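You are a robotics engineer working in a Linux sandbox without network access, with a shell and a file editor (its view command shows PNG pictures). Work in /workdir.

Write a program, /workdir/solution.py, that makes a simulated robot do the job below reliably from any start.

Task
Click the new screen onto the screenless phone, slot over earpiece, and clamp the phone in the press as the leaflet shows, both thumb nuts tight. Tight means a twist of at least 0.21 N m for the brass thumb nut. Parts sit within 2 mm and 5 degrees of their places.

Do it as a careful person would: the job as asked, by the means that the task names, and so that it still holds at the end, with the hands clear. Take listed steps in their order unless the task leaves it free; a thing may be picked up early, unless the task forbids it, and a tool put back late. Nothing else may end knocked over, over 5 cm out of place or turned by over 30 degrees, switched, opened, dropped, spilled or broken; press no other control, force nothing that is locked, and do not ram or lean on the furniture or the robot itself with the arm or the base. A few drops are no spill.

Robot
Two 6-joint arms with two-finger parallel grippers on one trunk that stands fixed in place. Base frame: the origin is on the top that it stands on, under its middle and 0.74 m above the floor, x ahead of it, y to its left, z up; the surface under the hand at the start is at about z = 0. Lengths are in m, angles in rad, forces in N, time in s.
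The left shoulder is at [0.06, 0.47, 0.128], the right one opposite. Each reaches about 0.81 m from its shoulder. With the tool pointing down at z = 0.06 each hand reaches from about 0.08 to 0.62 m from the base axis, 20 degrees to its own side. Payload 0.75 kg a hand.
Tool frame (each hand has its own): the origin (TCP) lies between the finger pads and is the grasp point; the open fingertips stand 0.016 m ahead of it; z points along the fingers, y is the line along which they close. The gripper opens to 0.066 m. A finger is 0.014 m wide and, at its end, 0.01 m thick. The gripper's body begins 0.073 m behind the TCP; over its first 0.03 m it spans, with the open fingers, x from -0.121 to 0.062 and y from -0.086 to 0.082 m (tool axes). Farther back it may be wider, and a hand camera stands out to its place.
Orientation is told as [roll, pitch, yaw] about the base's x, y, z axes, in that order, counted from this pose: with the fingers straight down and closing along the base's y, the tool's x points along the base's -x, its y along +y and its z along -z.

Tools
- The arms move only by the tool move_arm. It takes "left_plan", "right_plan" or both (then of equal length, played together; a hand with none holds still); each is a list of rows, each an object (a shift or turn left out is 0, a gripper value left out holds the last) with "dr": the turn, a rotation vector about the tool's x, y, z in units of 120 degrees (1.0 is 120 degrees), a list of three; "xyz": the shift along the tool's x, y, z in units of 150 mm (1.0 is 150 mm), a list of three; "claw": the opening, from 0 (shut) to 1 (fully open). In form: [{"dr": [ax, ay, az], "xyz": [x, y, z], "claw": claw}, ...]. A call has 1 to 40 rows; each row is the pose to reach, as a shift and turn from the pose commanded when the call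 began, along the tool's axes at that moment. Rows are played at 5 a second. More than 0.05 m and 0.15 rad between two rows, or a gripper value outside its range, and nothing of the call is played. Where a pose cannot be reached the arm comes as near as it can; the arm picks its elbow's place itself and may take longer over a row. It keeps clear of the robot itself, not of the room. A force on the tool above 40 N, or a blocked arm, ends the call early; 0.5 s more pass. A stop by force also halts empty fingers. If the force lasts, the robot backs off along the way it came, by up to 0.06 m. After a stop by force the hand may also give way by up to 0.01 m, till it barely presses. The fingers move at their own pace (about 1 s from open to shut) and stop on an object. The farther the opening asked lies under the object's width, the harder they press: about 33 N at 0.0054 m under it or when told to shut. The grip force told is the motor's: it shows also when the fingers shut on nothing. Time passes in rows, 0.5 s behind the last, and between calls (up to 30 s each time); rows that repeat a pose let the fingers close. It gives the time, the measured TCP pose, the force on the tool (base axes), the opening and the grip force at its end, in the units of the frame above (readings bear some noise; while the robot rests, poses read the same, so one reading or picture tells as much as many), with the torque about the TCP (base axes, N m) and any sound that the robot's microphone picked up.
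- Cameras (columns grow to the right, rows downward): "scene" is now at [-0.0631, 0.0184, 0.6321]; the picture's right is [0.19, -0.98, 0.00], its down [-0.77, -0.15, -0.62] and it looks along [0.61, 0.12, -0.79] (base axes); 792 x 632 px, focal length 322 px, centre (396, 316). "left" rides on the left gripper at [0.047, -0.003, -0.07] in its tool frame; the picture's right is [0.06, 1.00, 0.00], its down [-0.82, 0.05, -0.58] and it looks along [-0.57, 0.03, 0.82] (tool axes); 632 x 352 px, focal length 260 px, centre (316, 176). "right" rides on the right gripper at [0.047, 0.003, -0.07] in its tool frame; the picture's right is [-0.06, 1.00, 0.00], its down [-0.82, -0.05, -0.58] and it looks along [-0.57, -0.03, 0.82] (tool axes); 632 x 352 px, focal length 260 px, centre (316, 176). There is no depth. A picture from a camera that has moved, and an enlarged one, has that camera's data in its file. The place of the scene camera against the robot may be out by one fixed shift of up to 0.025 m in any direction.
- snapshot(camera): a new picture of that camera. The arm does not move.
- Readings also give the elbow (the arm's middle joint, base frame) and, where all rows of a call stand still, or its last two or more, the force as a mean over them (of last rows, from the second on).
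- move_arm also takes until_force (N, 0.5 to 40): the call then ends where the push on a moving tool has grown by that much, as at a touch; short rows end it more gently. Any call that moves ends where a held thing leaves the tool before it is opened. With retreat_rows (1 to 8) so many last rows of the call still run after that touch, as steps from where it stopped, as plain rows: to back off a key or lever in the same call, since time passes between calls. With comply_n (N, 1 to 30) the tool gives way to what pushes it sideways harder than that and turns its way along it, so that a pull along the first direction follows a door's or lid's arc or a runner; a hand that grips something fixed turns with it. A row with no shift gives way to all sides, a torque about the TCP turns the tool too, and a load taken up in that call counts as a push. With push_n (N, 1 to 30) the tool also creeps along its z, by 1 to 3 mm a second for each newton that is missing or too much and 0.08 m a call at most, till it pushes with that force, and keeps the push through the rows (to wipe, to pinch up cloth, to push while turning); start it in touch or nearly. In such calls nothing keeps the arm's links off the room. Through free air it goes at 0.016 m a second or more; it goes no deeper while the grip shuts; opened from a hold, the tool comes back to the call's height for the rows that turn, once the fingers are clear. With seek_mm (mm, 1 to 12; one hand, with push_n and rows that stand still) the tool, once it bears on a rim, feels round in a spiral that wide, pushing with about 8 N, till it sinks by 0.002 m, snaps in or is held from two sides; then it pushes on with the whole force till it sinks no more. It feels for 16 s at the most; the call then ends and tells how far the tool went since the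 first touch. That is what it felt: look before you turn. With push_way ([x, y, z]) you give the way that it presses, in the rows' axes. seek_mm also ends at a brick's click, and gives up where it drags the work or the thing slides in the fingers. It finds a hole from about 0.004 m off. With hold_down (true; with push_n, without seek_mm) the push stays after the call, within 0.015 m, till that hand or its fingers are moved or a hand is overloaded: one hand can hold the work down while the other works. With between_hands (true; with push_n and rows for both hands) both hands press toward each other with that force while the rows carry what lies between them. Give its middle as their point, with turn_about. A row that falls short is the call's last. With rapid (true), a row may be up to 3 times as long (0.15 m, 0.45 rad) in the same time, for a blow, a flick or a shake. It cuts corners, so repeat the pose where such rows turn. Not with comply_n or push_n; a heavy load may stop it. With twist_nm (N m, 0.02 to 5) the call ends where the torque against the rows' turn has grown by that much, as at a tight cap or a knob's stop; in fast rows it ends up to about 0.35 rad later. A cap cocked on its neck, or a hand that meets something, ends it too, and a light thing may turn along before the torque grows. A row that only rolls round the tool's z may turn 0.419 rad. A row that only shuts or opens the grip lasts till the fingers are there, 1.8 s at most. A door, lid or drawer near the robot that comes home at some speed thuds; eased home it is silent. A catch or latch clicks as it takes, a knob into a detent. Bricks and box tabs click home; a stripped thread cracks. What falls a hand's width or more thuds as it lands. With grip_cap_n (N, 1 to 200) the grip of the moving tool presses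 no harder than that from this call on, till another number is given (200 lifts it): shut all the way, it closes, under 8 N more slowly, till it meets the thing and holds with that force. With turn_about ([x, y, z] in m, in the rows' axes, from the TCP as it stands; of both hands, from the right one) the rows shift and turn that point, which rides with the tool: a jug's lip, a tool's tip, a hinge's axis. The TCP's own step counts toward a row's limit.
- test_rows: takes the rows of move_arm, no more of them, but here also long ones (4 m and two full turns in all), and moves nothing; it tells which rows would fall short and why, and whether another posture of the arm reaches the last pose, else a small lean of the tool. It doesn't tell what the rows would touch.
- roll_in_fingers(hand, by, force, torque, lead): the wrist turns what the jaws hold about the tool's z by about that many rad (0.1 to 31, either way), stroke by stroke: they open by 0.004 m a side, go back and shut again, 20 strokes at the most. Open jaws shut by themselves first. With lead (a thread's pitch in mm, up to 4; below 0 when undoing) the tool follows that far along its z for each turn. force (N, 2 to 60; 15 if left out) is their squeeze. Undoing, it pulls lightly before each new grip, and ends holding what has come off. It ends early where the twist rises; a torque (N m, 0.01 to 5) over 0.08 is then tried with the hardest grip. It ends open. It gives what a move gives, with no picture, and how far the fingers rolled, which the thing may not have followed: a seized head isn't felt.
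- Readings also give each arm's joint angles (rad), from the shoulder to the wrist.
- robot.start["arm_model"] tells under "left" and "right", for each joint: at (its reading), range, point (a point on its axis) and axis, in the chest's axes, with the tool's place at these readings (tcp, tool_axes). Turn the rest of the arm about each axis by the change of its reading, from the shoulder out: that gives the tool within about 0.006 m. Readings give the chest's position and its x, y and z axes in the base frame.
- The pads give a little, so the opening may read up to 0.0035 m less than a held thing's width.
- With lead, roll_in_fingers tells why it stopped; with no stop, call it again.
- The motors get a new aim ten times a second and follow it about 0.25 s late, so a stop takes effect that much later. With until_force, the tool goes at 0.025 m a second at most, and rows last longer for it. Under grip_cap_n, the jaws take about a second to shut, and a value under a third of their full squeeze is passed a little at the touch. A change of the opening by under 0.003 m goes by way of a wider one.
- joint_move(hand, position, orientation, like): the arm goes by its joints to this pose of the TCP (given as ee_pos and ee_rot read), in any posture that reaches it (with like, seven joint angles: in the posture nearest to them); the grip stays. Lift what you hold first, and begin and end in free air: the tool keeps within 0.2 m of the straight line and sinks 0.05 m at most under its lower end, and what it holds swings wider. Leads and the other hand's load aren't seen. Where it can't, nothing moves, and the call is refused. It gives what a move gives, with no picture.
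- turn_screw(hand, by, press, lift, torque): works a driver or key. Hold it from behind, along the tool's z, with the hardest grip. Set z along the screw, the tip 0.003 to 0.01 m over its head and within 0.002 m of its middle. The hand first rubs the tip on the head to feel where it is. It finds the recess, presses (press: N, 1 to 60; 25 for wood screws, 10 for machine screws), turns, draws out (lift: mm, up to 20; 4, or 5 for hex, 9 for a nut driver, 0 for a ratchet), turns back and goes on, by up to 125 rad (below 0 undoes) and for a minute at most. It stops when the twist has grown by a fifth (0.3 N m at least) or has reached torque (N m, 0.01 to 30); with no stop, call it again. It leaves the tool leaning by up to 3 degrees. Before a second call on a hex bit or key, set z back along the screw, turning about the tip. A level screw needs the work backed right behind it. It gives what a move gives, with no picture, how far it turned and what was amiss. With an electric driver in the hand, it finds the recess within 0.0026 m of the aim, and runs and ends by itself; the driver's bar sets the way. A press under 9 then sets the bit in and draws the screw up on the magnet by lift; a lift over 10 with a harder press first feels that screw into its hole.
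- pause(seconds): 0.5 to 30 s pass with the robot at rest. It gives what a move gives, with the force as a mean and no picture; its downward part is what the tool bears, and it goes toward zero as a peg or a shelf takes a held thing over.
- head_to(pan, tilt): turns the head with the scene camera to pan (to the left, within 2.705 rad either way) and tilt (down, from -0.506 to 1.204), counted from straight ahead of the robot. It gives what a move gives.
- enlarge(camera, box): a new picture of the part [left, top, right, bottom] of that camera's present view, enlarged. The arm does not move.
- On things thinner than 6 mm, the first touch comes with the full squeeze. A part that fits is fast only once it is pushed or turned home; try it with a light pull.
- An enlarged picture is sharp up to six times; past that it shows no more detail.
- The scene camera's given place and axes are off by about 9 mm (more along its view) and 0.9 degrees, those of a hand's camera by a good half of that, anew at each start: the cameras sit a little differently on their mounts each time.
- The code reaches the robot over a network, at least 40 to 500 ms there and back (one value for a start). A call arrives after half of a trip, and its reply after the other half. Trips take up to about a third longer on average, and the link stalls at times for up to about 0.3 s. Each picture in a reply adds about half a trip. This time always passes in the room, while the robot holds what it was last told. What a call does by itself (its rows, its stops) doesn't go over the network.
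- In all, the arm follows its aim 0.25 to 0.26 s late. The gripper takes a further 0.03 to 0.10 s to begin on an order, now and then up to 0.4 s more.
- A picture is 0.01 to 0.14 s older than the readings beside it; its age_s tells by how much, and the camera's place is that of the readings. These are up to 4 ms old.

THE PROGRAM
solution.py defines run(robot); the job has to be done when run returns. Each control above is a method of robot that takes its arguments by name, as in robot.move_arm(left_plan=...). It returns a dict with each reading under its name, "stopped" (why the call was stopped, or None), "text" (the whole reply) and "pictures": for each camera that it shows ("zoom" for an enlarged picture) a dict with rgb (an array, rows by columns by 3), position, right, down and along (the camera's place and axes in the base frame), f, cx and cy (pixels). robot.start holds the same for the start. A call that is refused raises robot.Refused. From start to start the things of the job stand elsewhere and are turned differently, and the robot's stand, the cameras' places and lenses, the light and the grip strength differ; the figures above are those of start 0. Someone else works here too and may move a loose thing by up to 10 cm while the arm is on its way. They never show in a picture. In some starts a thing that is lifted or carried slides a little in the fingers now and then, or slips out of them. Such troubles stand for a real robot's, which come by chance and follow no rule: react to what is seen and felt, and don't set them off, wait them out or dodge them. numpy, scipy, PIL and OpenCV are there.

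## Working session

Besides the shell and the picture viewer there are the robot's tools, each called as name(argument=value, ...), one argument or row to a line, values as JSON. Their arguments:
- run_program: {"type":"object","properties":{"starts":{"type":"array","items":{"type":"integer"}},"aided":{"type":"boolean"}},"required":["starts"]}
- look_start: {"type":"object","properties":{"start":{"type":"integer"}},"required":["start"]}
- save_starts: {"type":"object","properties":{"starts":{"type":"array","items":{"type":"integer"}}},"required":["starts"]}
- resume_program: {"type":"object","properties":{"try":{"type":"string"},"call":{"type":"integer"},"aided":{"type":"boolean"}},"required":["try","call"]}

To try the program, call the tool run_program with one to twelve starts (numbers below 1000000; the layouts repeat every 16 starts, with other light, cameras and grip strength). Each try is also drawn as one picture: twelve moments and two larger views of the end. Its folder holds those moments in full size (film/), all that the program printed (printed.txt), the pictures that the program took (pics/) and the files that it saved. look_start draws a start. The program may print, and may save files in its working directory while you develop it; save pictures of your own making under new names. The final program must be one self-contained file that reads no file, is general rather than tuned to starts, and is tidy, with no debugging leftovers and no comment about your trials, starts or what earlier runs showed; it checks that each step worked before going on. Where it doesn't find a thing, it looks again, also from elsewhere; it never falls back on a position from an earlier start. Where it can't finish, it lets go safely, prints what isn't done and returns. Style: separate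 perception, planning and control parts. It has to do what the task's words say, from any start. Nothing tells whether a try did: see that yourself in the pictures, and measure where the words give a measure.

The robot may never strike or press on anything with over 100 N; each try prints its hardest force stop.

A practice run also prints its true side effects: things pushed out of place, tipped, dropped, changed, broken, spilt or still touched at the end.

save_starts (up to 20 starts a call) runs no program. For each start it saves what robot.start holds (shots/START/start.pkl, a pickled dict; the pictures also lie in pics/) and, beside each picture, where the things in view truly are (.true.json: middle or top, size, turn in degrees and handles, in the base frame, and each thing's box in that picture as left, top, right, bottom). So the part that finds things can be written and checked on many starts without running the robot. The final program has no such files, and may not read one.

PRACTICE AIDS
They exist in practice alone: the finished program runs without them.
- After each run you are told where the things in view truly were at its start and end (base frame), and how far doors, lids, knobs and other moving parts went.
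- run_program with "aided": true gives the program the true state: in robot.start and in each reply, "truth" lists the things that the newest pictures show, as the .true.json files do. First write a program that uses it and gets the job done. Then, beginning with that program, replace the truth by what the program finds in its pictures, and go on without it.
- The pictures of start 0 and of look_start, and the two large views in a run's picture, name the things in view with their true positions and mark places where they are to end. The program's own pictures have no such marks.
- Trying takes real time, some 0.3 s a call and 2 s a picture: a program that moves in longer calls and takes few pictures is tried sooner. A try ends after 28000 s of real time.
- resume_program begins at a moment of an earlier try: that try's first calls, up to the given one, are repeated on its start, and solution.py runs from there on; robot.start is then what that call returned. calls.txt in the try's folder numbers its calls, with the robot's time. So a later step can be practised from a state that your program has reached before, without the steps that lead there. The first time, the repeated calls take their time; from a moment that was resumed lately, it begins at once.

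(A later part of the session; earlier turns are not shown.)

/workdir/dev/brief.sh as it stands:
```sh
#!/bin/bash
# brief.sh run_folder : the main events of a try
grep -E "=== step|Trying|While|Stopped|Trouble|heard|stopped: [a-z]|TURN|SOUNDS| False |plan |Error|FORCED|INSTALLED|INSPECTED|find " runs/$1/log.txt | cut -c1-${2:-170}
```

run_program(
  starts=[602,605,610,611,612,613,614,615,616,617],
)

```text
start 602: the program ran to its end; ended at 1026 s after 503 calls; force stops 0; side effects: none; picture: runs/056_start602/film.png
truly, at the start (base frame, m): green phone mould middle [0.255, 0.185, 0.016], turned 4.0 degrees; screenless pink phone middle [0.169, -0.178, 0.018], turned -111.0 degrees; black press pad middle [0.347, 0.371, 0.018], turned -100.0 degrees; red pressure plate middle [0.428, 0.358, 0.019], turned -100.0 degrees; new white screen middle [0.249, -0.209, 0.015], turned -111.0 degrees; brass thumb nut middle [0.415, 0.117, 0.008], turned -27.0 degrees; brass thumb nut middle [0.426, -0.16, 0.008], turned 171.0 degrees; grey screen mat middle [0.234, -0.227, 0.007], turned -111.0 degrees; grey press mat middle [0.345, 0.372, 0.007], turned -100.0 degrees; screen press leaflet middle [0.632, 0.032, 0.133], turned -94.0 degrees
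truly, at the end (base frame, m): green phone mould middle [0.32, 0.061, 0.02], turned -90.0 degrees; screenless pink phone middle [0.32, 0.06, 0.025], turned -90.0 degrees; black press pad middle [0.32, 0.06, 0.033], turned -90.0 degrees; red pressure plate middle [0.321, 0.06, 0.042], turned -90.0 degrees; new white screen middle [0.32, 0.06, 0.028], turned -90.0 degrees; brass thumb nut middle [0.32, 0.144, 0.055], turned -25.0 degrees; brass thumb nut middle [0.32, -0.024, 0.055], turned 72.0 degrees; grey press mat middle [0.345, 0.372, 0.007], turned -100.0 degrees; grey screen mat middle [0.234, -0.227, 0.007], turned -111.0 degrees
The screen is on and clamped. The nuts withstood 0.34 and 0.34 N m.
SOUNDS ['snap', 'pop', 'snap', 'pop', 'snap', 'pop', 'snap'] calls 503 real 1223

start 605: the program ran to its end; ended at 740 s after 413 calls; force stops 0; side effects: none; picture: runs/056_start605/film.png
truly, at the start (base frame, m): green phone mould middle [0.084, 0.23, 0.015], turned -150.0 degrees; screenless pink phone middle [0.149, -0.255, 0.018], turned -76.0 degrees; black press pad middle [0.262, 0.291, 0.018], turned -105.0 degrees; red pressure plate middle [0.342, 0.27, 0.019], turned -105.0 degrees; new white screen middle [0.232, -0.234, 0.015], turned -76.0 degrees; brass thumb nut middle [0.396, 0.048, 0.008], turned -173.0 degrees; brass thumb nut middle [0.363, -0.009, 0.008], turned 33.0 degrees; grey press mat middle [0.26, 0.292, 0.007], turned -105.0 degrees; screen press leaflet middle [0.573, -0.028, 0.133], turned -88.0 degrees; grey screen mat middle [0.23, -0.257, 0.007], turned -76.0 degrees
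truly, at the end (base frame, m): green phone mould middle [0.27, 0.01, 0.02], turned -90.0 degrees; screenless pink phone middle [0.27, 0.01, 0.025], turned -90.0 degrees; black press pad middle [0.269, 0.011, 0.033], turned -90.0 degrees; red pressure plate middle [0.269, 0.011, 0.042], turned -90.0 degrees; new white screen middle [0.27, 0.01, 0.028], turned -90.0 degrees; brass thumb nut middle [0.27, 0.094, 0.055], turned 83.0 degrees; brass thumb nut middle [0.27, -0.074, 0.055], turned -32.0 degrees; grey press mat middle [0.26, 0.292, 0.007], turned -105.0 degrees; grey screen mat middle [0.23, -0.257, 0.007], turned -76.0 degrees
The screen is on and clamped. The nuts withstood 0.38 and 0.36 N m.
SOUNDS ['snap', 'pop', 'snap', 'pop', 'snap', 'pop', 'snap'] calls 413 real 982

start 610: the program ran to its end; ended at 617 s after 417 calls; force stops 0; side effects: none; picture: runs/056_start610/film.png
truly, at the start (base frame, m): green phone mould middle [0.211, -0.03, 0.018], turned -68.0 degrees; screenless pink phone middle [0.233, -0.391, 0.018], turned -75.0 degrees; black press pad middle [0.292, 0.243, 0.018], turned -113.0 degrees; red pressure plate middle [0.367, 0.211, 0.019], turned -113.0 degrees; new white screen middle [0.316, -0.369, 0.015], turned -75.0 degrees; brass thumb nut middle [0.046, -0.282, 0.008], turned -72.0 degrees; brass thumb nut middle [0.418, -0.119, 0.008], turned -144.0 degrees; grey screen mat middle [0.314, -0.393, 0.007], turned -75.0 degrees; grey press mat middle [0.29, 0.244, 0.007], turned -113.0 degrees; screen press leaflet middle [0.606, -0.125, 0.133], turned -92.0 degrees
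truly, at the end (base frame, m): green phone mould middle [0.271, -0.089, 0.02], turned -90.0 degrees; screenless pink phone middle [0.271, -0.089, 0.025], turned -90.0 degrees; black press pad middle [0.271, -0.091, 0.033], turned -90.0 degrees; red pressure plate middle [0.27, -0.091, 0.042], turned -90.0 degrees; new white screen middle [0.271, -0.089, 0.028], turned -90.0 degrees; brass thumb nut middle [0.27, -0.006, 0.055], turned -174.0 degrees; brass thumb nut middle [0.27, -0.174, 0.055], turned 97.0 degrees; grey screen mat middle [0.314, -0.393, 0.007], turned -75.0 degrees; grey press mat middle [0.29, 0.244, 0.007], turned -113.0 degrees
The screen is on and clamped. The nuts withstood 0.35 and 0.35 N m.
SOUNDS ['snap'] calls 417 real 951

start 611: the program ran to its end; ended at 561 s after 379 calls; force stops 0; side effects: none; picture: runs/056_start611/film.png
truly, at the start (base frame, m): green phone mould middle [0.075, 0.223, 0.006], turned -112.0 degrees; screenless pink phone middle [0.271, -0.11, 0.018], turned -95.0 degrees; black press pad middle [0.392, 0.443, 0.018], turned -90.0 degrees; red pressure plate middle [0.474, 0.443, 0.019], turned -90.0 degrees; new white screen middle [0.357, -0.116, 0.015], turned -95.0 degrees; brass thumb nut middle [0.113, 0.078, 0.008], turned -27.0 degrees; brass thumb nut middle [0.351, -0.217, 0.012], turned -169.0 degrees; grey screen mat middle [0.347, -0.138, 0.007], turned -95.0 degrees; grey press mat middle [0.39, 0.443, 0.007], turned -90.0 degrees; screen press leaflet middle [0.636, 0.201, 0.133], turned -91.0 degrees
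truly, at the end (base frame, m): green phone mould middle [0.32, 0.159, 0.02], turned -90.0 degrees; screenless pink phone middle [0.32, 0.159, 0.025], turned -90.0 degrees; black press pad middle [0.32, 0.159, 0.033], turned -90.0 degrees; red pressure plate middle [0.321, 0.159, 0.042], turned -90.0 degrees; new white screen middle [0.32, 0.159, 0.028], turned -90.0 degrees; brass thumb nut middle [0.32, 0.244, 0.055], turned -30.0 degrees; brass thumb nut middle [0.32, 0.076, 0.055], turned 126.0 degrees; grey press mat middle [0.39, 0.443, 0.007], turned -90.0 degrees; grey screen mat middle [0.347, -0.138, 0.007], turned -95.0 degrees; screen press leaflet middle [0.636, 0.201, 0.133], turned -91.0 degrees
The screen is on and clamped. The nuts withstood 0.36 and 0.39 N m.
SOUNDS ['snap'] calls 379 real 894

start 612: the program ran to its end; ended at 580 s after 385 calls; force stops 0; side effects: none; picture: runs/056_start612/film.png
truly, at the start (base frame, m): green phone mould middle [0.128, 0.184, 0.006], turned -170.0 degrees; screenless pink phone middle [0.209, -0.165, 0.018], turned -64.0 degrees; black press pad middle [0.344, 0.474, 0.018], turned -72.0 degrees; red pressure plate middle [0.422, 0.5, 0.019], turned -72.0 degrees; new white screen middle [0.286, -0.127, 0.015], turned -64.0 degrees; brass thumb nut middle [0.397, 0.147, 0.008], turned -31.0 degrees; brass thumb nut middle [0.473, 0.085, 0.008], turned -144.0 degrees; grey press mat middle [0.342, 0.474, 0.007], turned -72.0 degrees; grey screen mat middle [0.288, -0.15, 0.007], turned -64.0 degrees
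truly, at the end (base frame, m): green phone mould middle [0.32, 0.16, 0.02], turned 90.0 degrees; screenless pink phone middle [0.321, 0.16, 0.025], turned -90.0 degrees; black press pad middle [0.32, 0.159, 0.033], turned -90.0 degrees; red pressure plate middle [0.32, 0.159, 0.042], turned -90.0 degrees; new white screen middle [0.321, 0.16, 0.029], turned -90.0 degrees; brass thumb nut middle [0.32, 0.244, 0.055], turned 64.0 degrees; brass thumb nut middle [0.32, 0.076, 0.055], turned -91.0 degrees; grey press mat middle [0.342, 0.474, 0.007], turned -72.0 degrees; grey screen mat middle [0.288, -0.15, 0.007], turned -64.0 degrees; screen press leaflet middle [0.645, 0.231, 0.133], turned -93.0 degrees
The screen is on and clamped. The nuts withstood 0.36 and 0.39 N m.
SOUNDS ['snap'] calls 385 real 904

start 613: the program ran to its end; ended at 805 s after 508 calls; force stops 0; side effects: none; picture: runs/056_start613/film.png
truly, at the start (base frame, m): green phone mould middle [0.105, 0.168, 0.006], turned -68.0 degrees; screenless pink phone middle [0.29, -0.305, 0.018], turned -83.0 degrees; black press pad middle [0.291, 0.292, 0.018], turned -112.0 degrees; red pressure plate middle [0.367, 0.262, 0.019], turned -112.0 degrees; new white screen middle [0.375, -0.294, 0.015], turned -83.0 degrees; brass thumb nut middle [0.178, -0.062, 0.008], turned 52.0 degrees; brass thumb nut middle [0.466, 0.022, 0.008], turned 164.0 degrees; grey press mat middle [0.289, 0.293, 0.007], turned -112.0 degrees; grey screen mat middle [0.37, -0.317, 0.007], turned -83.0 degrees; screen press leaflet middle [0.647, -0.027, 0.133], turned -95.0 degrees
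truly, at the end (base frame, m): green phone mould middle [0.32, -0.041, 0.02], turned -90.0 degrees; screenless pink phone middle [0.32, -0.041, 0.025], turned -90.0 degrees; black press pad middle [0.32, -0.041, 0.033], turned -90.0 degrees; red pressure plate middle [0.32, -0.039, 0.042], turned -90.0 degrees; new white screen middle [0.32, -0.041, 0.028], turned -90.0 degrees; brass thumb nut middle [0.32, -0.124, 0.055], turned -75.0 degrees; brass thumb nut middle [0.32, 0.044, 0.055], turned 67.0 degrees; grey screen mat middle [0.37, -0.317, 0.007], turned -83.0 degrees; grey press mat middle [0.289, 0.293, 0.007], turned -112.0 degrees
Trying again: the left arm was stopped in row 10 (left hand): the held thing left the tool.
Trying again: the screen does not line up.
The screen is on and clamped. The nuts withstood 0.36 and 0.46 N m.
SOUNDS ['snap'] calls 508 real 1141

start 614: the program ran to its end; ended at 788 s after 438 calls; force stops 0; side effects: none; picture: runs/056_start614/film.png
truly, at the start (base frame, m): green phone mould middle [0.283, 0.144, 0.014], turned -180.0 degrees; screenless pink phone middle [0.211, -0.224, 0.018], turned -112.0 degrees; black press pad middle [0.353, 0.338, 0.018], turned -104.0 degrees; red pressure plate middle [0.433, 0.319, 0.019], turned -104.0 degrees; new white screen middle [0.291, -0.256, 0.015], turned -112.0 degrees; brass thumb nut middle [0.511, -0.029, 0.008], turned 33.0 degrees; brass thumb nut middle [0.442, 0.045, 0.008], turned -119.0 degrees; grey press mat middle [0.351, 0.339, 0.007], turned -104.0 degrees; grey screen mat middle [0.275, -0.274, 0.007], turned -112.0 degrees; screen press leaflet middle [0.657, -0.039, 0.133], turned -89.0 degrees
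truly, at the end (base frame, m): green phone mould middle [0.32, 0.009, 0.02], turned 90.0 degrees; screenless pink phone middle [0.32, 0.009, 0.025], turned -90.0 degrees; black press pad middle [0.32, 0.009, 0.033], turned -90.0 degrees; red pressure plate middle [0.32, 0.01, 0.042], turned -90.0 degrees; new white screen middle [0.32, 0.009, 0.028], turned -90.0 degrees; brass thumb nut middle [0.32, -0.074, 0.055], turned -74.0 degrees; brass thumb nut middle [0.32, 0.094, 0.055], turned 111.0 degrees; grey press mat middle [0.351, 0.339, 0.007], turned -104.0 degrees; grey screen mat middle [0.275, -0.274, 0.007], turned -112.0 degrees
Trying again: the nut is not where it was.
The screen is on and clamped. The nuts withstood 0.35 and 0.36 N m.
SOUNDS ['snap', 'pop', 'snap'] calls 438 real 1049

start 615: the program ran to its end; ended at 816 s after 510 calls; force stops 0; side effects: none; picture: runs/056_start615/film.png
truly, at the start (base frame, m): green phone mould middle [0.155, 0.086, 0.009], turned 81.0 degrees; screenless pink phone middle [0.251, -0.288, 0.018], turned -82.0 degrees; black press pad middle [0.265, 0.285, 0.018], turned -76.0 degrees; red pressure plate middle [0.345, 0.305, 0.019], turned -76.0 degrees; new white screen middle [0.336, -0.276, 0.015], turned -82.0 degrees; brass thumb nut middle [0.154, -0.057, 0.008], turned -56.0 degrees; brass thumb nut middle [0.425, -0.017, 0.008], turned 54.0 degrees; grey press mat middle [0.263, 0.284, 0.007], turned -76.0 degrees; grey screen mat middle [0.331, -0.299, 0.007], turned -82.0 degrees; screen press leaflet middle [0.61, -0.057, 0.133], turned -86.0 degrees
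truly, at the end (base frame, m): green phone mould middle [0.32, 0.01, 0.02], turned 90.0 degrees; screenless pink phone middle [0.32, 0.01, 0.025], turned -90.0 degrees; black press pad middle [0.32, 0.01, 0.033], turned -90.0 degrees; red pressure plate middle [0.32, 0.01, 0.042], turned -90.0 degrees; new white screen middle [0.32, 0.01, 0.028], turned -90.0 degrees; brass thumb nut middle [0.32, 0.094, 0.055], turned -177.0 degrees; brass thumb nut middle [0.32, -0.074, 0.055], turned 20.0 degrees; grey screen mat middle [0.331, -0.299, 0.007], turned -82.0 degrees; grey press mat middle [0.263, 0.284, 0.007], turned -76.0 degrees
The screen is on and clamped. The nuts withstood 0.39 and 0.40 N m.
SOUNDS ['snap', 'pop', 'snap', 'pop', 'snap', 'pop', 'snap', 'pop', 'snap'] calls 510 real 1123

start 616: the program ran to its end; ended at 736 s after 401 calls; force stops 0; side effects: none; picture: runs/056_start616/film.png
truly, at the start (base frame, m): green phone mould middle [0.155, 0.051, 0.006], turned 80.0 degrees; screenless pink phone middle [0.154, -0.228, 0.018], turned -100.0 degrees; black press pad middle [0.268, 0.329, 0.018], turned -89.0 degrees; red pressure plate middle [0.35, 0.33, 0.019], turned -89.0 degrees; new white screen middle [0.238, -0.243, 0.015], turned -100.0 degrees; brass thumb nut middle [0.391, -0.007, 0.008], turned -86.0 degrees; brass thumb nut middle [0.43, 0.07, 0.008], turned -136.0 degrees; grey press mat middle [0.266, 0.329, 0.007], turned -89.0 degrees; screen press leaflet middle [0.602, -0.057, 0.133], turned -87.0 degrees; grey screen mat middle [0.227, -0.263, 0.007], turned -100.0 degrees
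truly, at the end (base frame, m): green phone mould middle [0.27, 0.01, 0.02], turned 90.0 degrees; screenless pink phone middle [0.27, 0.01, 0.025], turned -90.0 degrees; black press pad middle [0.269, 0.01, 0.033], turned -90.0 degrees; red pressure plate middle [0.27, 0.01, 0.042], turned -90.0 degrees; new white screen middle [0.27, 0.01, 0.028], turned -90.0 degrees; brass thumb nut middle [0.27, -0.074, 0.055], turned -152.0 degrees; brass thumb nut middle [0.27, 0.094, 0.055], turned 101.0 degrees; grey press mat middle [0.266, 0.329, 0.007], turned -89.0 degrees; grey screen mat middle [0.227, -0.263, 0.007], turned -100.0 degrees
The screen is on and clamped. The nuts withstood 0.37 and 0.39 N m.
SOUNDS ['snap', 'pop', 'snap'] calls 401 real 996

start 617: the program ran to its end; ended at 756 s after 425 calls; force stops 0; side effects: none; picture: runs/056_start617/film.png
truly, at the start (base frame, m): green phone mould middle [0.208, 0.275, 0.014], turned 35.0 degrees; screenless pink phone middle [0.2, -0.3, 0.018], turned -102.0 degrees; black press pad middle [0.367, 0.248, 0.018], turned -97.0 degrees; red pressure plate middle [0.449, 0.239, 0.019], turned -97.0 degrees; new white screen middle [0.284, -0.318, 0.015], turned -102.0 degrees; brass thumb nut middle [0.194, -0.404, 0.012], turned 74.0 degrees; brass thumb nut middle [0.225, -0.118, 0.008], turned 58.0 degrees; grey press mat middle [0.365, 0.248, 0.007], turned -97.0 degrees; grey screen mat middle [0.271, -0.338, 0.007], turned -102.0 degrees; screen press leaflet middle [0.641, 0.045, 0.133], turned -83.0 degrees
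truly, at the end (base frame, m): green phone mould middle [0.32, -0.039, 0.02], turned 90.0 degrees; screenless pink phone middle [0.32, -0.039, 0.025], turned -90.0 degrees; black press pad middle [0.32, -0.041, 0.033], turned -90.0 degrees; red pressure plate middle [0.32, -0.04, 0.042], turned -90.0 degrees; new white screen middle [0.32, -0.039, 0.029], turned -90.0 degrees; brass thumb nut middle [0.32, 0.044, 0.055], turned -92.0 degrees; brass thumb nut middle [0.32, -0.124, 0.055], turned 21.0 degrees; grey screen mat middle [0.271, -0.338, 0.007], turned -102.0 degrees; grey press mat middle [0.365, 0.248, 0.007], turned -97.0 degrees
The screen is on and clamped. The nuts withstood 0.35 and 0.31 N m.
SOUNDS ['snap', 'pop', 'snap', 'pop', 'snap'] calls 425 real 1057
```

```bash
cd /workdir; rm -rf src_056; cp -r src src_056; dev/brief.sh 056_start613 200 | head -60; echo; dev/brief.sh 056_start615 200 | grep -vE "find|plan" | head -70; grep -h "align" runs/056*/log.txt | cut -c1-170
```

```text
[  0    6s] === step 0 look at the bench
[  6   27s] find mould True (87.7 147.7 1.7 | 1.5 0.2 113.0) f.mould:1.00/218
[  7   35s] find plate True (349.1 249.0 7.8 | 1.2 0.9 69.9) f.plate:1.00/152
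[  8   40s] find pad True (271.8 277.3 9.0 | 1.2 0.9 69.8) f.pad:0.97/152
[  9   67s] find screen True (367.0 -305.9 18.4 | -1.1 -0.6 -81.3) f.screen:1.00/156
[ 10   79s] find phone True (284.6 -320.8 17.2 | -1.1 -0.6 -81.3) f.phone:1.00/222
[ 11   85s] find nut True (167.7 -80.6 1.4 | -0.3 0.5 -0.0) f.nut:0.99/81
[ 12   90s] find nut True (449.6 11.0 -0.7 | -0.5 1.5 -0.0) f.nut:0.87/81
[ 18  123s] === step 1 put the mould on the studs
[ 18  124s] plan mould ('2.24', 'left', 'grasp', '(-0.2 0.0 17.9 | 0.0 -15.0 0.0)', 'goal', '(326.1 -33.4 14.0 | 0.0 0.0 -88.7)')
[ 31  181s]     move_arm stopped: stopped in row 10 (left hand): the held thing left the tool; the commanded pose is now the measured one ['stopped in row 10 (left hand): the held thing left the tool;
[ 32  183s] Trying again: the left arm was stopped in row 10 (left hand): the held thing left the tool.
[ 37  216s] find mould True (325.6 -31.2 61.7 | -0.3 -0.1 91.5) f.mould:0.99/218
[ 40  242s] plan mould ('0.34', 'right', 'grasp', '(4.0 0.0 12.8 | 0.0 0.0 0.0)', 'goal', '(326.1 -33.4 14.0 | 0.0 0.0 91.3)')
[ 68  303s] === step 2 lay the phone in the mould
[ 68  303s] plan phone ('0.50', 'right', 'grasp', '(-4.0 0.0 11.3 | 0.0 0.0 180.0)', 'goal', '(326.2 -33.8 22.0 | 0.0 0.0 -88.5)')
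[ 93  351s] === step 3 lay the screen on the phone
[ 93  351s] plan screen ('0.53', 'right', 'grasp', '(-4.0 0.0 9.3 | 0.0 0.0 180.0)', 'goal', '(325.8 -34.2 28.5 | 0.0 0.0 -88.2)')
[142  432s] Trying again: the screen does not line up.
[151  460s] find screen True (385.9 -283.2 16.0 | 0.4 0.0 -81.3) f.screen:1.00/156
[154  468s] plan screen ('0.53', 'right', 'grasp', '(-4.0 0.0 9.3 | 0.0 0.0 180.0)', 'goal', '(325.5 -34.1 28.5 | 0.0 0.0 -88.3)')
[176  508s] === step 4 click the screen on
[181  520s]     move_arm stopped: None ['heard: snap']
[184  526s] === step 5 lay the pad on
[184  526s] plan pad ('1.79', 'left', 'grasp', '(-0.2 0.0 14.0 | 0.0 -15.0 0.0)', 'goal', '(326.1 -33.4 29.5 | 0.0 0.0 -88.7)')
[211  580s] === step 6 lay the plate on
[211  580s] plan plate ('1.80', 'left', 'grasp', '(-0.2 0.0 15.0 | 0.0 -15.0 0.0)', 'goal', '(326.1 -33.4 37.5 | 0.0 0.0 -88.7)')
[247  661s] === step 7 run the nuts down
[247  662s] plan nut ('0.67', 'left', 'grasp', '(-1.4 0.0 18.5 | 0.0 -5.0 0.0)', 'goal', '(324.1 50.6 55.0 | 0.0 0.0 -28.7)')
[247  662s] plan nut ('3.55', 'right', 'grasp', '(-7.9 0.0 20.1 | 0.0 -30.0 0.0)', 'goal', '(328.0 -117.3 55.0 | 0.0 0.0 61.3)')
[247  663s] plan nut ('0.20', 'right', 'grasp', '(0.0 0.0 17.8 | 0.0 0.0 0.0)', 'goal', '(328.0 -117.3 55.0 | 0.0 0.0 31.3)')
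[247  663s] plan nut ('3.16', 'left', 'grasp', '(-5.4 0.0 19.9 | 0.0 -20.0 0.0)', 'goal', '(324.1 50.6 55.0 | 0.0 0.0 -88.7)')
[247  663s] plan nut ('0.20', 'right', 'grasp', '(0.0 0.0 17.8 | 0.0 0.0 0.0)', 'goal', '(328.0 -117.3 55.0 | 0.0 0.0 31.3)')
[304  822s] plan nut ('3.16', 'left', 'grasp', '(-5.4 0.0 19.9 | 0.0 -20.0 0.0)', 'goal', '(324.1 50.6 55.0 | 0.0 0.0 -88.7)')
[362  951s] === step 8 tighten the nuts
[371  960s] TURN 1 (1.2, False) 0.00 S z 48.10
[384  979s] TURN 0 (1.2, False) 0.06 S z 48.15
[394  992s] TURN 1 (0.4, False) -0.01 S z 48.10
[404 1006s] TURN 0 (0.8, False) -0.00 S z 48.15
[415 1020s] TURN 1 (0.8, False) 0.04 S z 48.10
[425 1035s] TURN 0 (0.8, False) 0.02 S z 48.15
[435 1049s] TURN 1 (0.8, False) 0.07 S z 48.10
[445 1063s] TURN 0 (0.8, False) 0.16 S z 48.15
[465 1087s] TURN 1 (0.8, False) 0.28 S z 48.10
[485 1111s] TURN 0 (0.8, False) 0.41 S z 48.15
[496 1126s] TURN 1 (0.8, False) 0.36 S z 48.10
[505 1137s] TURN 0 (0.8, False) 0.46 S z 48.15
[508 1141s] SOUNDS ['snap'] calls 508 real 1141

[  0    2s] === step 0 look at the bench
[ 21  122s] === step 1 put the mould on the studs
[ 47  241s] === step 2 lay the phone in the mould
[ 72  311s] === step 3 lay the screen on the phone
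[ 92  350s] === step 4 click the screen on
[ 99  367s]     move_arm stopped: None ['heard: snap']
[100  369s]     move_arm stopped: None ['heard: pop']
[109  388s]     move_arm stopped: None ['heard: snap']
[112  393s] === step 5 lay the pad on
[137  441s] === step 6 lay the plate on
[165  488s]     move_arm stopped: None ['heard: pop']
[166  489s]     move_arm stopped: None ['heard: snap']
[173  503s]     move_arm stopped: None ['heard: pop']
[175  507s]     move_arm stopped: None ['heard: snap']
[190  540s]     move_arm stopped: None ['heard: pop']
[192  543s]     move_arm stopped: None ['heard: snap']
[225  608s] === step 7 run the nuts down
[347  911s] === step 8 tighten the nuts
[355  918s] TURN 1 (1.2, False) 0.02 S z 48.10
[369  937s] TURN 0 (1.2, False) 0.01 S z 48.16
[378  952s] TURN 1 (0.4, False) 0.07 S z 48.10
[389  967s] TURN 0 (0.8, False) 0.03 S z 48.16
[400  982s] TURN 1 (0.8, False) 0.03 S z 48.10
[411  998s] TURN 0 (0.8, False) 0.04 S z 48.16
[422 1012s] TURN 1 (0.8, False) 0.06 S z 48.10
[435 1029s] TURN 0 (0.8, False) 0.07 S z 48.16
[447 1044s] TURN 1 (0.8, False) 0.15 S z 48.10
[460 1061s] TURN 0 (0.8, False) 0.16 S z 48.16
[481 1085s] TURN 1 (0.8, False) 0.37 S z 48.10
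[497 1105s] TURN 0 (0.8, False) 0.39 S z 48.16
[507 1119s] TURN 1 (0.8, False) 0.40 S z 48.10
[510 1123s] SOUNDS ['snap', 'pop', 'snap', 'pop', 'snap', 'pop', 'snap', 'pop', 'snap'] calls 510 real 1123
[ 13   96s] align  True {} hand moved (0.00 0.00 0.34 | -2.58 2.53 0.71) err (0.00 0.00 0.34 | -2.58 2.53 0.71)
[ 17  116s] align  True {} hand moved (-2.42 5.89 -1.15 | 1.43 1.37 -0.98) err (-2.42 5.89 -1.15 | 1.43 1.37 -0.98)
[ 13   94s] align  True {} hand moved (0.01 -0.00 -1.59 | 1.36 -3.16 -3.10) err (0.01 -0.00 -1.59 | 1.36 -3.16 -3.10)
[ 17  110s] align  True {} hand moved (2.12 -18.23 0.62 | 0.84 3.71 -0.43) err (2.12 -18.23 0.62 | 0.84 3.71 -0.43)
[ 14  104s] align  True {} hand moved (0.01 -0.00 -1.35 | -2.64 1.77 1.18) err (0.01 -0.00 -1.35 | -2.64 1.77 1.18)
[ 18  122s] align  True {} hand moved (-5.63 0.39 -1.49 | 2.05 1.37 -5.54) err (-5.63 0.39 -1.49 | 2.05 1.37 -5.54)
[ 13  105s] align  True {} hand moved (0.00 -0.00 -0.11 | -0.37 0.06 -4.23) err (0.00 -0.00 -0.11 | -0.37 0.06 -4.23)
[ 17  121s] align  True {} hand moved (-8.88 4.10 2.17 | 1.80 -0.96 -1.18) err (-8.88 4.10 2.17 | 1.80 -0.96 -1.18)
[ 15  103s] align  True {} hand moved (0.00 -0.00 -1.11 | 2.01 -3.16 -3.53) err (0.00 -0.00 -1.11 | 2.01 -3.16 -3.53)
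[ 19  119s] align  True {} hand moved (-7.94 -1.57 1.21 | 3.71 1.47 -5.40) err (-7.94 -1.57 1.21 | 3.71 1.47 -5.40)
[ 14  103s] align  True {} hand moved (-0.00 0.00 -1.51 | -1.99 -1.03 0.27) err (-0.00 0.00 -1.51 | -1.99 -1.03 0.27)
[ 18  123s] align  True {} hand moved (-12.93 -4.58 -1.59 | 0.30 -2.99 4.43) err (-12.93 -4.58 -1.59 | 0.30 -2.99 4.43)
[ 13  102s] align  True {} hand moved (0.01 -0.00 -2.40 | 1.83 -1.78 -3.35) err (0.01 -0.00 -2.40 | 1.83 -1.78 -3.35)
[ 17  121s] align  True {} hand moved (-3.42 0.71 -0.30 | 1.89 1.67 -2.68) err (-3.42 0.71 -0.30 | 1.89 1.67 -2.68)
[ 17  108s] align  True {} hand moved (0.00 0.00 -0.01 | 0.49 1.09 -1.46) err (0.00 0.00 -0.01 | 0.49 1.09 -1.46)
[ 21  121s] align  True {} hand moved (2.98 4.49 -2.98 | -4.18 -3.04 4.57) err (2.98 4.49 -2.98 | -4.18 -3.04 4.57)
[ 13   96s] align  True {} hand moved (0.00 0.01 2.27 | -2.14 2.93 -1.51) err (0.00 0.01 2.27 | -2.14 2.93 -1.51)
[ 17  115s] align  True {} hand moved (0.56 3.81 -1.68 | -0.34 -0.50 3.14) err (0.56 3.81 -1.68 | -0.34 -0.50 3.14)
[ 13  101s] align  True {} hand moved (0.00 0.00 -0.80 | -1.53 0.25 -0.70) err (0.00 0.00 -0.80 | -1.53 0.25 -0.70)
[ 17  117s] align  True {} hand moved (-4.05 -0.70 0.51 | -0.10 0.21 -4.32) err (-4.05 -0.70 0.51 | -0.10 0.21 -4.32)
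```

```bash
cd /workdir; cat src/a_head.py; cat src/f_plan.py
```

```text
"""Fit a new screen to a phone and clamp it in the screen press.

The program has four parts: geometry (poses and the shapes of the things),
perception (finding those shapes in pictures), control (moving the soft arms
precisely) and planning (grasps and the steps of the leaflet).
"""
import re
from collections import namedtuple
from functools import lru_cache, partial
from itertools import product
from operator import itemgetter

import cv2
import numpy as np
from scipy.spatial import ConvexHull
from scipy.spatial.transform import Rotation

MM = 1e-3
DEG = np.pi / 180
FIRST = itemgetter(0)


# =============================================================================
# Geometry
# =============================================================================

def pose(position=(0, 0, 0), turn=(0, 0, 0)):
    """A 4 x 4 pose from a position and a rotation vector."""
    T = np.eye(4)
    T[:3, :3] = cv2.Rodrigues(np.array(turn, float))[0]
    T[:3, 3] = position
    return T


def inv(T):
    out = np.eye(4)
    out[:3, :3] = T[:3, :3].T
    out[:3, 3] = -T[:3, :3].T @ T[:3, 3]
    return out


def between(A, B):
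    """Shift and turn (six numbers) from pose A to pose B, in A's axes."""
    D = inv(A) @ B
    return np.r_[D[:3, 3], Rotation.from_matrix(D[:3, :3]).as_rotvec()]


def moved(T, step):
    """The pose T after a shift and turn in its own axes."""
    return T @ pose(step[:3], step[3:])


def shifted(T, shift):
    """The pose T after a shift in the base's axes."""
    return pose(shift) @ T


def raised(T, height):
    return shifted(T, (0, 0, height))


def apply(T, points):
    return np.asarray(points, float) @ T[:3, :3].T + T[:3, 3]


def flat(x, y, z, yaw):
    return pose((x, y, z), (0, 0, yaw))


def yaw_of(T):
    return np.arctan2(T[1, 0], T[0, 0])


def tilt_of(T):
    return np.arccos(np.clip(T[2, 2], -1, 1))


def wrap(angle):
    return (angle + np.pi) % (2 * np.pi) - np.pi


def norm(v):
    return float(np.linalg.norm(v))


def is_within(step, shift, turn):
    return norm(step[:3]) < shift and norm(step[3:]) < turn


def spread(xy, z, tilt, yaw):
    """Standard deviations of a pose, given in mm and degrees."""
    return np.array([xy * MM, xy * MM, z * MM, tilt * DEG, tilt * DEG, yaw * DEG])


ANY = (0, 0, 0)
LIGHTER = (0.58, 0.58, 0.58)
DARKER = (-0.58, -0.58, -0.58)
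BLUER = (-0.7, 0, 0.7)
LESS_RED = (-0.8, 0.6, 0)
REDDER = (1, 0, 0)


class Shape:
    """What a camera can see of a thing. Sizes are given in mm and kept in m.

    Edges are points with a tangent. Their contrast is the change of colour
    from the left of the tangent to its right, or ANY. Rods are upright
    cylinders, whose outline depends on the view. Solids hide what is behind
    them. Patches (class, weight, x0, x1, y0, y1) tell the colours from above.
    """

    def __init__(self, length=0.0, width=0.0, top=0.0, symmetry=np.pi):
        self.length, self.width, self.top = length * MM, width * MM, top * MM
        self.symmetry = symmetry
        self.edges = np.zeros((0, 10))
        self.rods = []
        self.solids = []
        self.corners = []
        self.patches = []

    def _add(self, points, tangents, contrast, weight):
        rest = np.tile(np.r_[contrast, weight], (len(points), 1))
        self.edges = np.vstack([self.edges, np.c_[points * MM, tangents, rest]])

    def line(self, a, b, count, contrast=ANY, weight=1.0):
        a, b = np.array(a, float), np.array(b, float)
        t = (np.arange(count) + 0.8) / (count + 0.6)
        self._add(a + t[:, None] * (b - a), np.tile((b - a) / norm(b - a), (count, 1)), contrast, weight)

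    def ring(self, x, y, z, radius, count, contrast=ANY, weight=1.0, start=0.0, sweep=2 * np.pi):
        a = start + sweep * (np.arange(count) + 0.5) / count
        points = np.c_[x + radius * np.cos(a), y + radius * np.sin(a), np.full(count, z)]
        self._add(points, np.c_[-np.sin(a), np.cos(a), np.zeros(count)], contrast, weight)

    def frame(self, x0, x1, y0, y1, z, counts, contrast=ANY, weight=1.0, corner=0.0):
        """A level rectangle, with round corners if their radius is given."""
        c = corner
        self.line((x0 + c, y0, z), (x1 - c, y0, z), counts[0], contrast, weight)
        self.line((x1, y0 + c, z), (x1, y1 - c, z), counts[1], contrast, weight)
        self.line((x1 - c, y1, z), (x0 + c, y1, z), counts[0], contrast, weight)
        self.line((x0, y1 - c, z), (x0, y0 + c, z), counts[1], contrast, weight)
        if c:
            for k, (x, y) in enumerate([(x1 - c, y1 - c), (x0 + c, y1 - c), (x0 + c, y0 + c), (x1 - c, y0 + c)]):
                self.ring(x, y, z, c, 3, contrast, weight, k * np.pi / 2, np.pi / 2)

    def rod(self, x, y, z0, z1, radius, count, weight=1.0):
        self.rods.append((x * MM, y * MM, z0 * MM, z1 * MM, radius * MM, count, weight))

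    def hull(self, points):
        self.corners.append(np.array(points, float) * MM)
        self.solids.append(np.unique(ConvexHull(self.corners[-1]).equations.round(7), axis=0))

    def block(self, x0, x1, y0, y1, z0, z1, corner=0.0):
        c = 0.6 * corner
        outline = [(x, y) for x in (x0 + c, x1 - c) for y in (y0, y1)]
        outline += [(x, y) for x in (x0, x1) for y in (y0 + c, y1 - c)]
        self.hull([(x, y, z) for x, y in outline for z in (z0, z1)])

    def drum(self, x, y, z0, z1, radius):
        angles = np.arange(16) * np.pi / 8
        self.hull([(x + radius * np.cos(a), y + radius * np.sin(a), z) for a in angles for z in (z0, z1)])

    def sole(self, inset=0.0):
        """Points all over the underside."""
        x, y = self.length / 2 - inset, self.width / 2 - inset
        points = np.array([(a, b, 0) for a in np.linspace(-x, x, int(x / (4 * MM)) + 3) for b in np.linspace(-y, y, 7)])
        return points if self.symmetry else points[np.linalg.norm(points, axis=1) < 1.01 * x]

    def lowest(self, T):
        """The height of the lowest corner at a pose."""
        return apply(T, np.vstack(self.corners))[:, 2].min()

    def edges_from(self, eye):
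        """All edges, with the rods' outlines as seen from a point."""
        parts = [self.edges]
        for x, y, z0, z1, radius, count, weight in self.rods:
            bearing = np.arctan2(eye[1] - y, eye[0] - x)
            half = np.arccos(min(1.0, radius / max(np.hypot(eye[0] - x, eye[1] - y), 1e-6)))
            for a in (bearing - half, bearing + half):
                rows = np.tile([x + radius * np.cos(a), y + radius * np.sin(a), 0, 0, 0, 1, *ANY, weight], (count, 1))
                rows[:, 2] = z0 + (z1 - z0) * (np.arange(count) + 0.5) / count
                parts.append(rows)
        return np.vstack(parts)


class Body:
    """A shape (or a camera) with its pose, which may ride on another body."""

    def __init__(self, name, shape=None, local=None, parent=None):
        self.name, self.shape, self.parent = name, shape, parent
        self.local = np.eye(4) if local is None else local

    @property
    def world(self):
        return self.local if self.parent is None else self.parent.world @ self.local

    def attach(self, parent):
        world = self.world
        self.parent = parent
        self.put(world)

    def put(self, world):
        self.local = world if self.parent is None else inv(self.parent.world) @ world

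    def rides_on(self, other):
        return self is other or (self.parent is not None and self.parent.rides_on(other))

    def distance(self, points):
        """How far the nearest of the points is from the solids (negative inside)."""
        local = apply(inv(self.world), points)
        return min((local @ planes[:, :3].T + planes[:, 3]).max(axis=1).min() for planes in self.shape.solids)

    def tops(self, points):
        """How high the solids reach above the table at the points' places."""
        T, tops = inv(self.world), np.zeros(len(points))
        feet = apply(T, points * (1, 1, 0))
        for planes in self.shape.solids:
            slope = planes[:, :3] @ T[:3, 2]
            slope[np.abs(slope) < 1e-6] = 1e-6
            z = -(feet @ planes[:, :3].T + planes[:, 3]) / slope
            high, low = z[:, slope > 0].min(axis=1), z[:, slope < 0].max(axis=1)
            tops = np.maximum(tops, high * (high > low))
        return tops


def level_over(body, height):
    """A level pose over a body, at a height above the table."""
    return flat(*body.world[:2, 3], height, yaw_of(body.world))


# =============================================================================
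# Planning
# =============================================================================

Move = namedtuple('Move', 'cost arm source grasp goal scrapes', defaults=[False])

# Of each part in the press: how high its underside lies when it is seated and when it enters its guide,
# and how high the things under the fingertips stand. Then how far the fingertips should reach below its
# underside for a firm hold, how closely it must be lined up, and its weight (N).
Handling = namedtuple('Handling', 'seat entry ledge depth play weight')
HANDLING = {name: Handling(*np.array(sizes) * MM, weight) for name, sizes, weight in [
    ('mould', (14.0, 61.0, 14.0, 3.0, 1.0), 1.0), ('phone', (22.0, 26.0, 14.0, 4.5, 0.85), 0.8),
    ('screen', (28.5, 29.5, 28.7, 6.5, 0.6), 0.2), ('pad', (29.5, 61.0, 29.5, 3.5, 1.0), 1.1),
    ('plate', (37.5, 61.0, 37.5, 2.5, 1.0), 3.0), ('nut', (55.0, 61.0, 47.5, -2.0, 0.9), 0.7)]}
PLATE_TOP = 47.5 * MM
LONGEST_STRETCH, TABLE_FRONT = 0.59, 0.53
TIP_CORNERS = FINGER_TIP + np.array([[-4.8, 0, 0], [4.8, 0, 0]]) * MM
FINGER_PAD = FINGER_TIP - (0, 0, 4 * MM)


def opening_for(part):
    return min(part.shape.width + 14 * MM, FULL_GAP)


def tool_over(yaw, lean, height, centre=FINGER_TIP):
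    """The tool's pose with a point of it over the origin, and with the fingertips at a height."""
    turn = flat(0, 0, 0, yaw) @ DOWN @ pose(turn=(0, lean, 0))
    return shifted(turn, (*-apply(turn, centre)[:2], height - apply(turn, TIP_CORNERS)[:, 2].min()))


def grasp_pose(part, yaw, lean, along, depth):
    """The tool's pose in a part's axes. A nut is held on the wrist's own axis."""
    return shifted(tool_over(yaw, lean, -depth, FINGER_TIP * (part.shape.symmetry > 0, 1, 1)), (along, 0, 0))


def is_upset(part):
    """Whether this is a nut that lies on its rim or on its back."""
    return not part.shape.symmetry and tilt_of(part.world) > 45 * DEG


def is_slab(part):
    """Whether a part goes over both studs."""
    return part.shape.length > 2 * STUD_X


def alike(part, T):
    """All poses in which a part lies just as it does at T."""
    return [T @ flat(0, 0, 0, yaw) for yaw in np.arange(0, 2 * np.pi - 0.01, part.shape.symmetry or 15 * DEG)]


def cloud(shape, spacing=7 * MM):
    """Points all over a shape's solids."""
    points = []
    for corners in shape.corners:
        for k, a in enumerate(corners):
            points += [np.linspace(a, b, int(norm(a - b) / spacing) + 2) for b in corners[:k]]
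    return np.unique((np.vstack(points) / (3 * MM)).round(), axis=0) * 3 * MM


def finger_sweep(part, margin):
    """Points on the fingers all along their way from open to shut on a part, in the tool's axes."""
    back, front = TIP_CORNERS[:, 0]
    return np.array([(x, k * (gap / 2 + y), FINGER_TIP[2] - h)
                     for gap in np.linspace(part.shape.width, opening_for(part), 3) for k in (-1, 1)
                     for h in np.array([0, 8, 16, 28, 40]) * MM for y in (0.1 * h, 2.8 * MM + 0.45 * h + margin)
                     for x in np.linspace(back - 0.35 * h - margin, front + 0.22 * h + margin, 4)])


class Planner:
    """Chooses the arm and the grasp that take a part from where it is to where it belongs."""

    LEANS = np.array([0, 5, -5, 10, -10, 15, -15, 20, -20, 25, -25, 30, -30]) * DEG
    TIPS = np.array([(32, -52), (-46, 36), (25, -40), (-30, 32), (12, -45), (-15, 36), (0, -50), (0, 0)]) * DEG

    def __init__(self, bench, arms):
        self.bench, self.arms = bench, arms
        self.body_points = cloud(gripper_shape())
        self.nut_holder = [Body('hand', gripper_shape())]
        self.nut_holder += [Body('blade', blade_shape(k), pose((0, k * 15 * MM, 0))) for k in (-1, 1)]

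    def reach_cost(self, arm, T):
        stretch = arm.chain.stretch(raised(T, max(TRAVEL_HEIGHT - T[2, 3], 0)))
        roll = abs(arm.chain.guess(T)[ROLL])
        if stretch > LONGEST_STRETCH or roll > 2.8:
            return np.inf
        near_leaflet = apply(T, self.body_points[::20])[:, 0].max() - 0.5
        return 80 * max(stretch - 0.56, 0) + 0.3 * roll + 30 * max(near_leaflet, 0)

    @staticmethod
    def joints_allow(arm, T):
        for target in (T, raised(T, max(TRAVEL_HEIGHT - T[2, 3], 0))):
            q = arm.chain.inverse(target)
            inside = np.all((q > arm.chain.limits[:, 0] + 0.08) & (q < arm.chain.limits[:, 1] - 0.08))
            if not inside or q[PITCH] < 0.3 or norm(between(arm.chain.pose(q), target)) > 1e-4:
                return False
        return True

    def crowding(self, part, T):
        """The cost of the gripper's body coming near the robot, or near the things other than a part."""
        points = apply(T, self.body_points)
        room, from_robot = self.bench.room(points, [part]), self.bench.fixtures[0].distance(points)
        return max(6 - room / MM, 0) ** 2 / 5 + max(22 - from_robot / MM, 0) / 2 if room > 0 else np.inf

    def goal_cost(self, arm, part, goal, grasp):
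        """The cost of holding a part at a goal: by reach and, for a nut, by hiding it from the scene camera."""
        cost = self.reach_cost(arm, goal @ grasp)
        if cost < np.inf and not part.shape.symmetry:
            eye = apply(inv(goal @ grasp), self.bench.scene.world[:3, 3])
            shown = np.sum(~hidden(apply(inv(grasp), part.shape.edges[:88, :3]), eye, self.nut_holder))
            cost += 0.5 * ramp(shown, 30, 10)
        return cost

    def moves(self, part, goals):
        """The possible moves with the firmest hold, the cheapest first, as far as reach can tell."""
        found = []
        alongs = [0, 12, -12] if is_slab(part) else [0, 15, -15, 30, -30] if part.shape.symmetry else [0]
        sources = alike(part, part.world)
        yaws = (0, np.pi) if part.shape.symmetry > np.pi else (0,)
        for arm, yaw, lean, along in product(self.arms, yaws, self.LEANS, alongs):
            grasp = grasp_pose(part, yaw, lean, along * MM, HANDLING[part.name].depth)
            starts = sorted((self.reach_cost(arm, T @ grasp), k) for k, T in enumerate(sources))[:12]
            if starts[0][0] < np.inf:
                ends = sorted((self.goal_cost(arm, part, T, grasp), k) for k, T in enumerate(goals))[:2]
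                awkward = 0.08 * abs(lean) / DEG + 0.06 * abs(along)
                found += [Move(awkward + a + b, arm, sources[k], grasp, goals[j]) for a, k in starts for b, j in ends]
        return sorted((move for move in found if move.cost < np.inf), key=lambda move: move.cost)

    def rise_for(self, part, points):
        """How far points must rise to be above all things but a part."""
        return (self.bench.ground(points, [part]) - points[:, 2]).max()

    def fitted(self, part, move, sweeps):
        """The move with the fingertips no deeper than the ground allows. It is void if too little is held then."""
        start = move.source @ move.grasp
        rise, wide_rise = (self.rise_for(part, apply(start, sweep)) / move.source[2, 2] for sweep in sweeps)
        if part.shape.top + HANDLING[part.name].depth - rise < min(0.7 * part.shape.top, 4.5 * MM):
            return move._replace(cost=np.inf)
        cost = move.cost + 0.1 * (max(rise, 0) + max(wide_rise, 0)) / MM
        return move._replace(grasp=raised(move.grasp, max(rise, 0)), cost=cost, scrapes=rise > -1.2 * MM)

    def best(self, part, goals, avoid=()):
        """The best move that the joints allow and that leaves room for the fingers and the gripper, or None."""
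        best, sweeps = Move(np.inf, *[None] * 4), [finger_sweep(part, margin * MM) for margin in (1.5, 6)]
        for move in self.moves(part, goals)[:400]:
            if move.cost >= best.cost:
                break
            move = self.fitted(part, move, sweeps)
            start, end = move.source @ move.grasp, move.goal @ move.grasp
            if move.cost < best.cost and self.joints_allow(move.arm, start) and self.joints_allow(move.arm, end):
                cost = move.cost + self.crowding(part, start) + self.crowding(part, end)
                cost += 1.5 * sum(norm(between(start, tried) * (1, 1, 1, 0.05, 0.05, 0.05)) < 6 * MM for tried in avoid)
                if cost < best.cost:
                    best = move._replace(cost=cost)
        return best if best.cost < np.inf else None

    def ways_out(self, part, without):
        """Level shifts, the shortest first, that take a part past everything to flat ground with room to grip it."""
        sole, lengths = apply(part.world, part.shape.sole(1.5 * MM)), np.arange(1, 41) * 5 * MM
        strips = [(x * MM, k * (part.shape.width / 2 + y * MM), 0)
                  for x, y, k in product((-20, 0, 20), (10, 20), (-1, 1))]
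        berth = apply(level_over(part, 0), np.vstack([part.shape.sole(-4 * MM), strips]))
        highest = np.maximum(sole[:, 2], self.bench.ground(sole, without)) + 1 * MM
        found = []
        for angle in yaw_of(part.world) + np.arange(24) * 15 * DEG:
            shifts = lengths[:, None] * (np.cos(angle), np.sin(angle), 0)
            swept = [(points + shifts[:, None]).reshape(-1, 3) for points in (sole, berth)]
            under, round_about = (self.bench.ground(points, without).reshape(len(shifts), -1) for points in swept)
            on_table = berth[:, 0].max() + shifts[:, 0] < TABLE_FRONT
            passes = np.logical_and.accumulate((under <= highest).all(axis=1) & on_table)
            ends = (np.ptp(round_about, axis=1) < 0.5 * MM) & (round_about.max(axis=1) < 5 * MM) & (lengths > 18 * MM)
            found += list(shifts[passes & ends][:1])
        return sorted(found, key=norm)

    def drag(self, part, goals):
        """The arm, the tool's pose and the shift that drag a part free, pushing no nut aside if possible. Or None."""
        lying = part.local
        starts = self.approaches(flat(*apply(lying, (0, 0, part.shape.top)), yaw_of(lying)))
        for without in ([part], [part] + [nut for nut in self.bench.nuts if nut not in self.bench.stack]):
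            options = []
            for shift in self.ways_out(part, without)[:10]:
                hands = [(arm, T) for arm, T in starts if self.reach_cost(arm, shifted(T, shift)) < np.inf
                         and self.joints_allow(arm, shifted(T, shift))]
                if hands and len(options) < 4:
                    part.local = shifted(level_over(part, 3 * MM), shift)
                    move = self.best(part, goals)
                    part.local = lying
                    options.append((25 * norm(shift) + (8 if move is None else move.cost), *hands[0], shift))
            if options:
                return min(options, key=FIRST)[1:]
        return None

    def bare_spots(self, shape, side):
        """Level poses on the bare table within reach of both arms, those toward a side (y) first."""
        spots = [flat(x, y, 0, yaw) for x in np.arange(0.12, 0.25, 0.02) for y in np.arange(-0.2, 0.21, 0.04)
                 for yaw in ((np.pi / 2, np.pi / 3, 2 * np.pi / 3) if shape.symmetry else (0,))]
        return sorted((T for T in spots if self.bench.is_bare(T, shape)), key=lambda T: norm(T[:2, 3] - (0.17, side)))

    def relay(self, part, goals):
        """A move to a bare spot from which the other arm can go on, or None."""
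        moves = (self.best(part, alike(part, spot)) for spot in self.bare_spots(part.shape, 0.3 * goals[0][1, 3])[:4])
        return next((move for move in moves if move is not None), None)

    def cost_at(self, arm, part, T):
        """The cost of a far leaning tool's pose by reach, by room and by how awkward it is for the wrist."""
        cost = self.reach_cost(arm, T)
        if cost == np.inf or not self.joints_allow(arm, T):
            return np.inf
        q = arm.chain.inverse(T)
        return cost + self.crowding(part, T) + 2 * max(abs(q[FOREARM]) - 0.9, 0) + 3 * max(0.8 - q[PITCH], 0)

    def tipping(self, nut):
        """A move that leans the hand over to tip a nut from its back to its rim, or from there upright. Or None."""
        axis, middle = nut.world[:3, 2], apply(nut.world, WHEEL_MIDDLE)
        yaws = np.arctan2(axis[1], axis[0]) + np.arange(12) * 30 * DEG
        sweeps, options = [finger_sweep(nut, margin * MM) for margin in (1.5, 5)], []
        for yaw, (first, then) in product(yaws, self.TIPS):
            start = shifted(tool_over(yaw, first, middle[2] - 5 * MM, FINGER_PAD), middle * (1, 1, 0))
            rise, wide_rise = (self.rise_for(nut, apply(start, sweep)) for sweep in sweeps)
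            grasp = inv(nut.world) @ raised(start, max(rise + 2 * MM, 0))
            left = tilt_of(tool_over(0, then, 0) @ inv(grasp))
            if abs(start[:3, 1] @ axis) < 0.2 and rise < 2.5 * MM:
                cost = 0.03 * max(left / DEG - 20, 0) + 6 * (left > 62 * DEG) + 6 * (left > 106 * DEG)
                cost += 0.1 * max(wide_rise, 0) / MM
                options += [(cost + self.cost_at(arm, nut, nut.world @ grasp), arm, grasp, then) for arm in self.arms]
        best, spots = Move(np.inf, *[None] * 4), self.bare_spots(nut.shape, middle[1])[:36:2]
        for cost, arm, grasp, lean in sorted(options, key=FIRST)[:8]:
            for spot, yaw in product(spots if cost < best.cost else (), yaws):
                goal = spot @ tool_over(yaw, lean, 0, FINGER_PAD) @ inv(grasp)
                goal = raised(goal, -nut.shape.lowest(goal))
                again = shifted(tool_over(yaw, 0, 10 * MM), spot[:3, 3])
                total = cost + self.reach_cost(arm, again) + 3 * norm(spot[:2, 3] - middle[:2])
                if total < best.cost:
                    total += self.cost_at(arm, nut, goal @ grasp)
                    best = min(best, Move(total, arm, nut.world, grasp, goal), key=lambda move: move.cost)
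        return best if best.cost < np.inf else None

    def approaches(self, spot, centre=FINGER_TIP):
        """Arms and tool poses with the fingertips at a level pose, the easiest first."""
        options = []
        for arm, yaw, lean in product(self.arms, np.arange(0, 360, 30) * DEG, self.LEANS):
            T = spot @ tool_over(yaw, lean, 0, centre)
            options.append((self.reach_cost(arm, T) + 0.08 * abs(lean) / DEG + 1.2 * abs(np.sin(yaw)), arm, T))
        options = sorted((option for option in options if option[0] < np.inf), key=FIRST)[:16]
        options = [(cost + self.crowding(None, T), arm, T) for cost, arm, T in options if self.joints_allow(arm, T)]
        return [option[1:] for option in sorted(options, key=FIRST) if option[0] < np.inf]

    def staging(self, arm, part, entry):
        """Poses that take a held part over open ground to beside the press, where a fall does the least harm."""
        x, y, _ = (part.world - self.bench.press.world)[:3, 3]
        beyond = x > 0 and abs(y) < 0.1 + part.shape.length / 2
        for beside in ([85 * MM, 45 * MM] if beyond else []) + [max(-85 * MM, 0.2 - entry[0, 3])]:
            stage = shifted(entry, (beside, 0, 0))
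            corner = shifted(stage, (0, np.clip((part.world - entry)[1, 3], -0.19, 0.19), 0))
            way = [T for T in (corner, stage) if self.reach_cost(arm, T @ inv(part.local)) < np.inf]
            if way and way[-1] is stage:
                return way
        return [stage]

    def studs_in(self, part):
        """The holes of a slab in which a stud stands, in the slab's axes, each with its stud's top."""
        ends = [(k * STUD_X, 0, 0) for k in (-1, 1)] if is_slab(part) else []
        studs = [apply(raised(self.bench.press.world, STUD_TOP), end) for end in ends]
        offsets = [(hole, stud, apply(part.world, hole) - stud) for hole, stud in product(ends, studs)]
        return [(hole, stud) for hole, stud, off in offsets if norm(off[:2]) < 5 * MM and off[2] < -2.5 * MM]

    def up_the_studs(self, part, height):
        """A level pose for a slab on the studs: centred on them, and higher than its higher end."""
        level = level_over(part, part.world[2, 3] + STUD_X * abs(part.world[2, 0]) + height)
        misses = [(stud - apply(level, hole)) * (1, 1, 0) for hole, stud in self.studs_in(part)]
        return shifted(level, np.mean(misses, axis=0))

    def touch(self, part, x, y):
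        """The arm and the tool's pose with which shut fingers press on a point of a part's top."""
        options = self.approaches(flat(*apply(part.world, (x, y, part.shape.top)), yaw_of(part.world)))
        demand(options, 'the %s is out of reach' % part.name)
        return options[0]

    def lookouts(self, x, y):
        """Arms and tool poses, from two sides at most, from which a hand's camera looks down on a spot."""
        options = self.approaches(flat(x, y, 0.15, 0), centre=(-0.05, 0, 0.16))
        return options[:1] + [option for option in options if option[1][:3, 0] @ options[0][1][:3, 0] < 0.6][:1]

    def turner(self, nut):
        """The arm that reaches a nut best with an upright hand, and that hand's pose in mid-stroke."""
        T = flat(*nut.world[:2, 3], PLATE_TOP, 0) @ grasp_pose(nut, 0, 0, 0, -9.5 * MM)
        arm = min(self.arms, key=lambda arm: arm.chain.stretch(T))
        return arm, T @ pose(turn=(0, 0, -arm.chain.clockwise * arm.chain.guess(T)[ROLL]))
```

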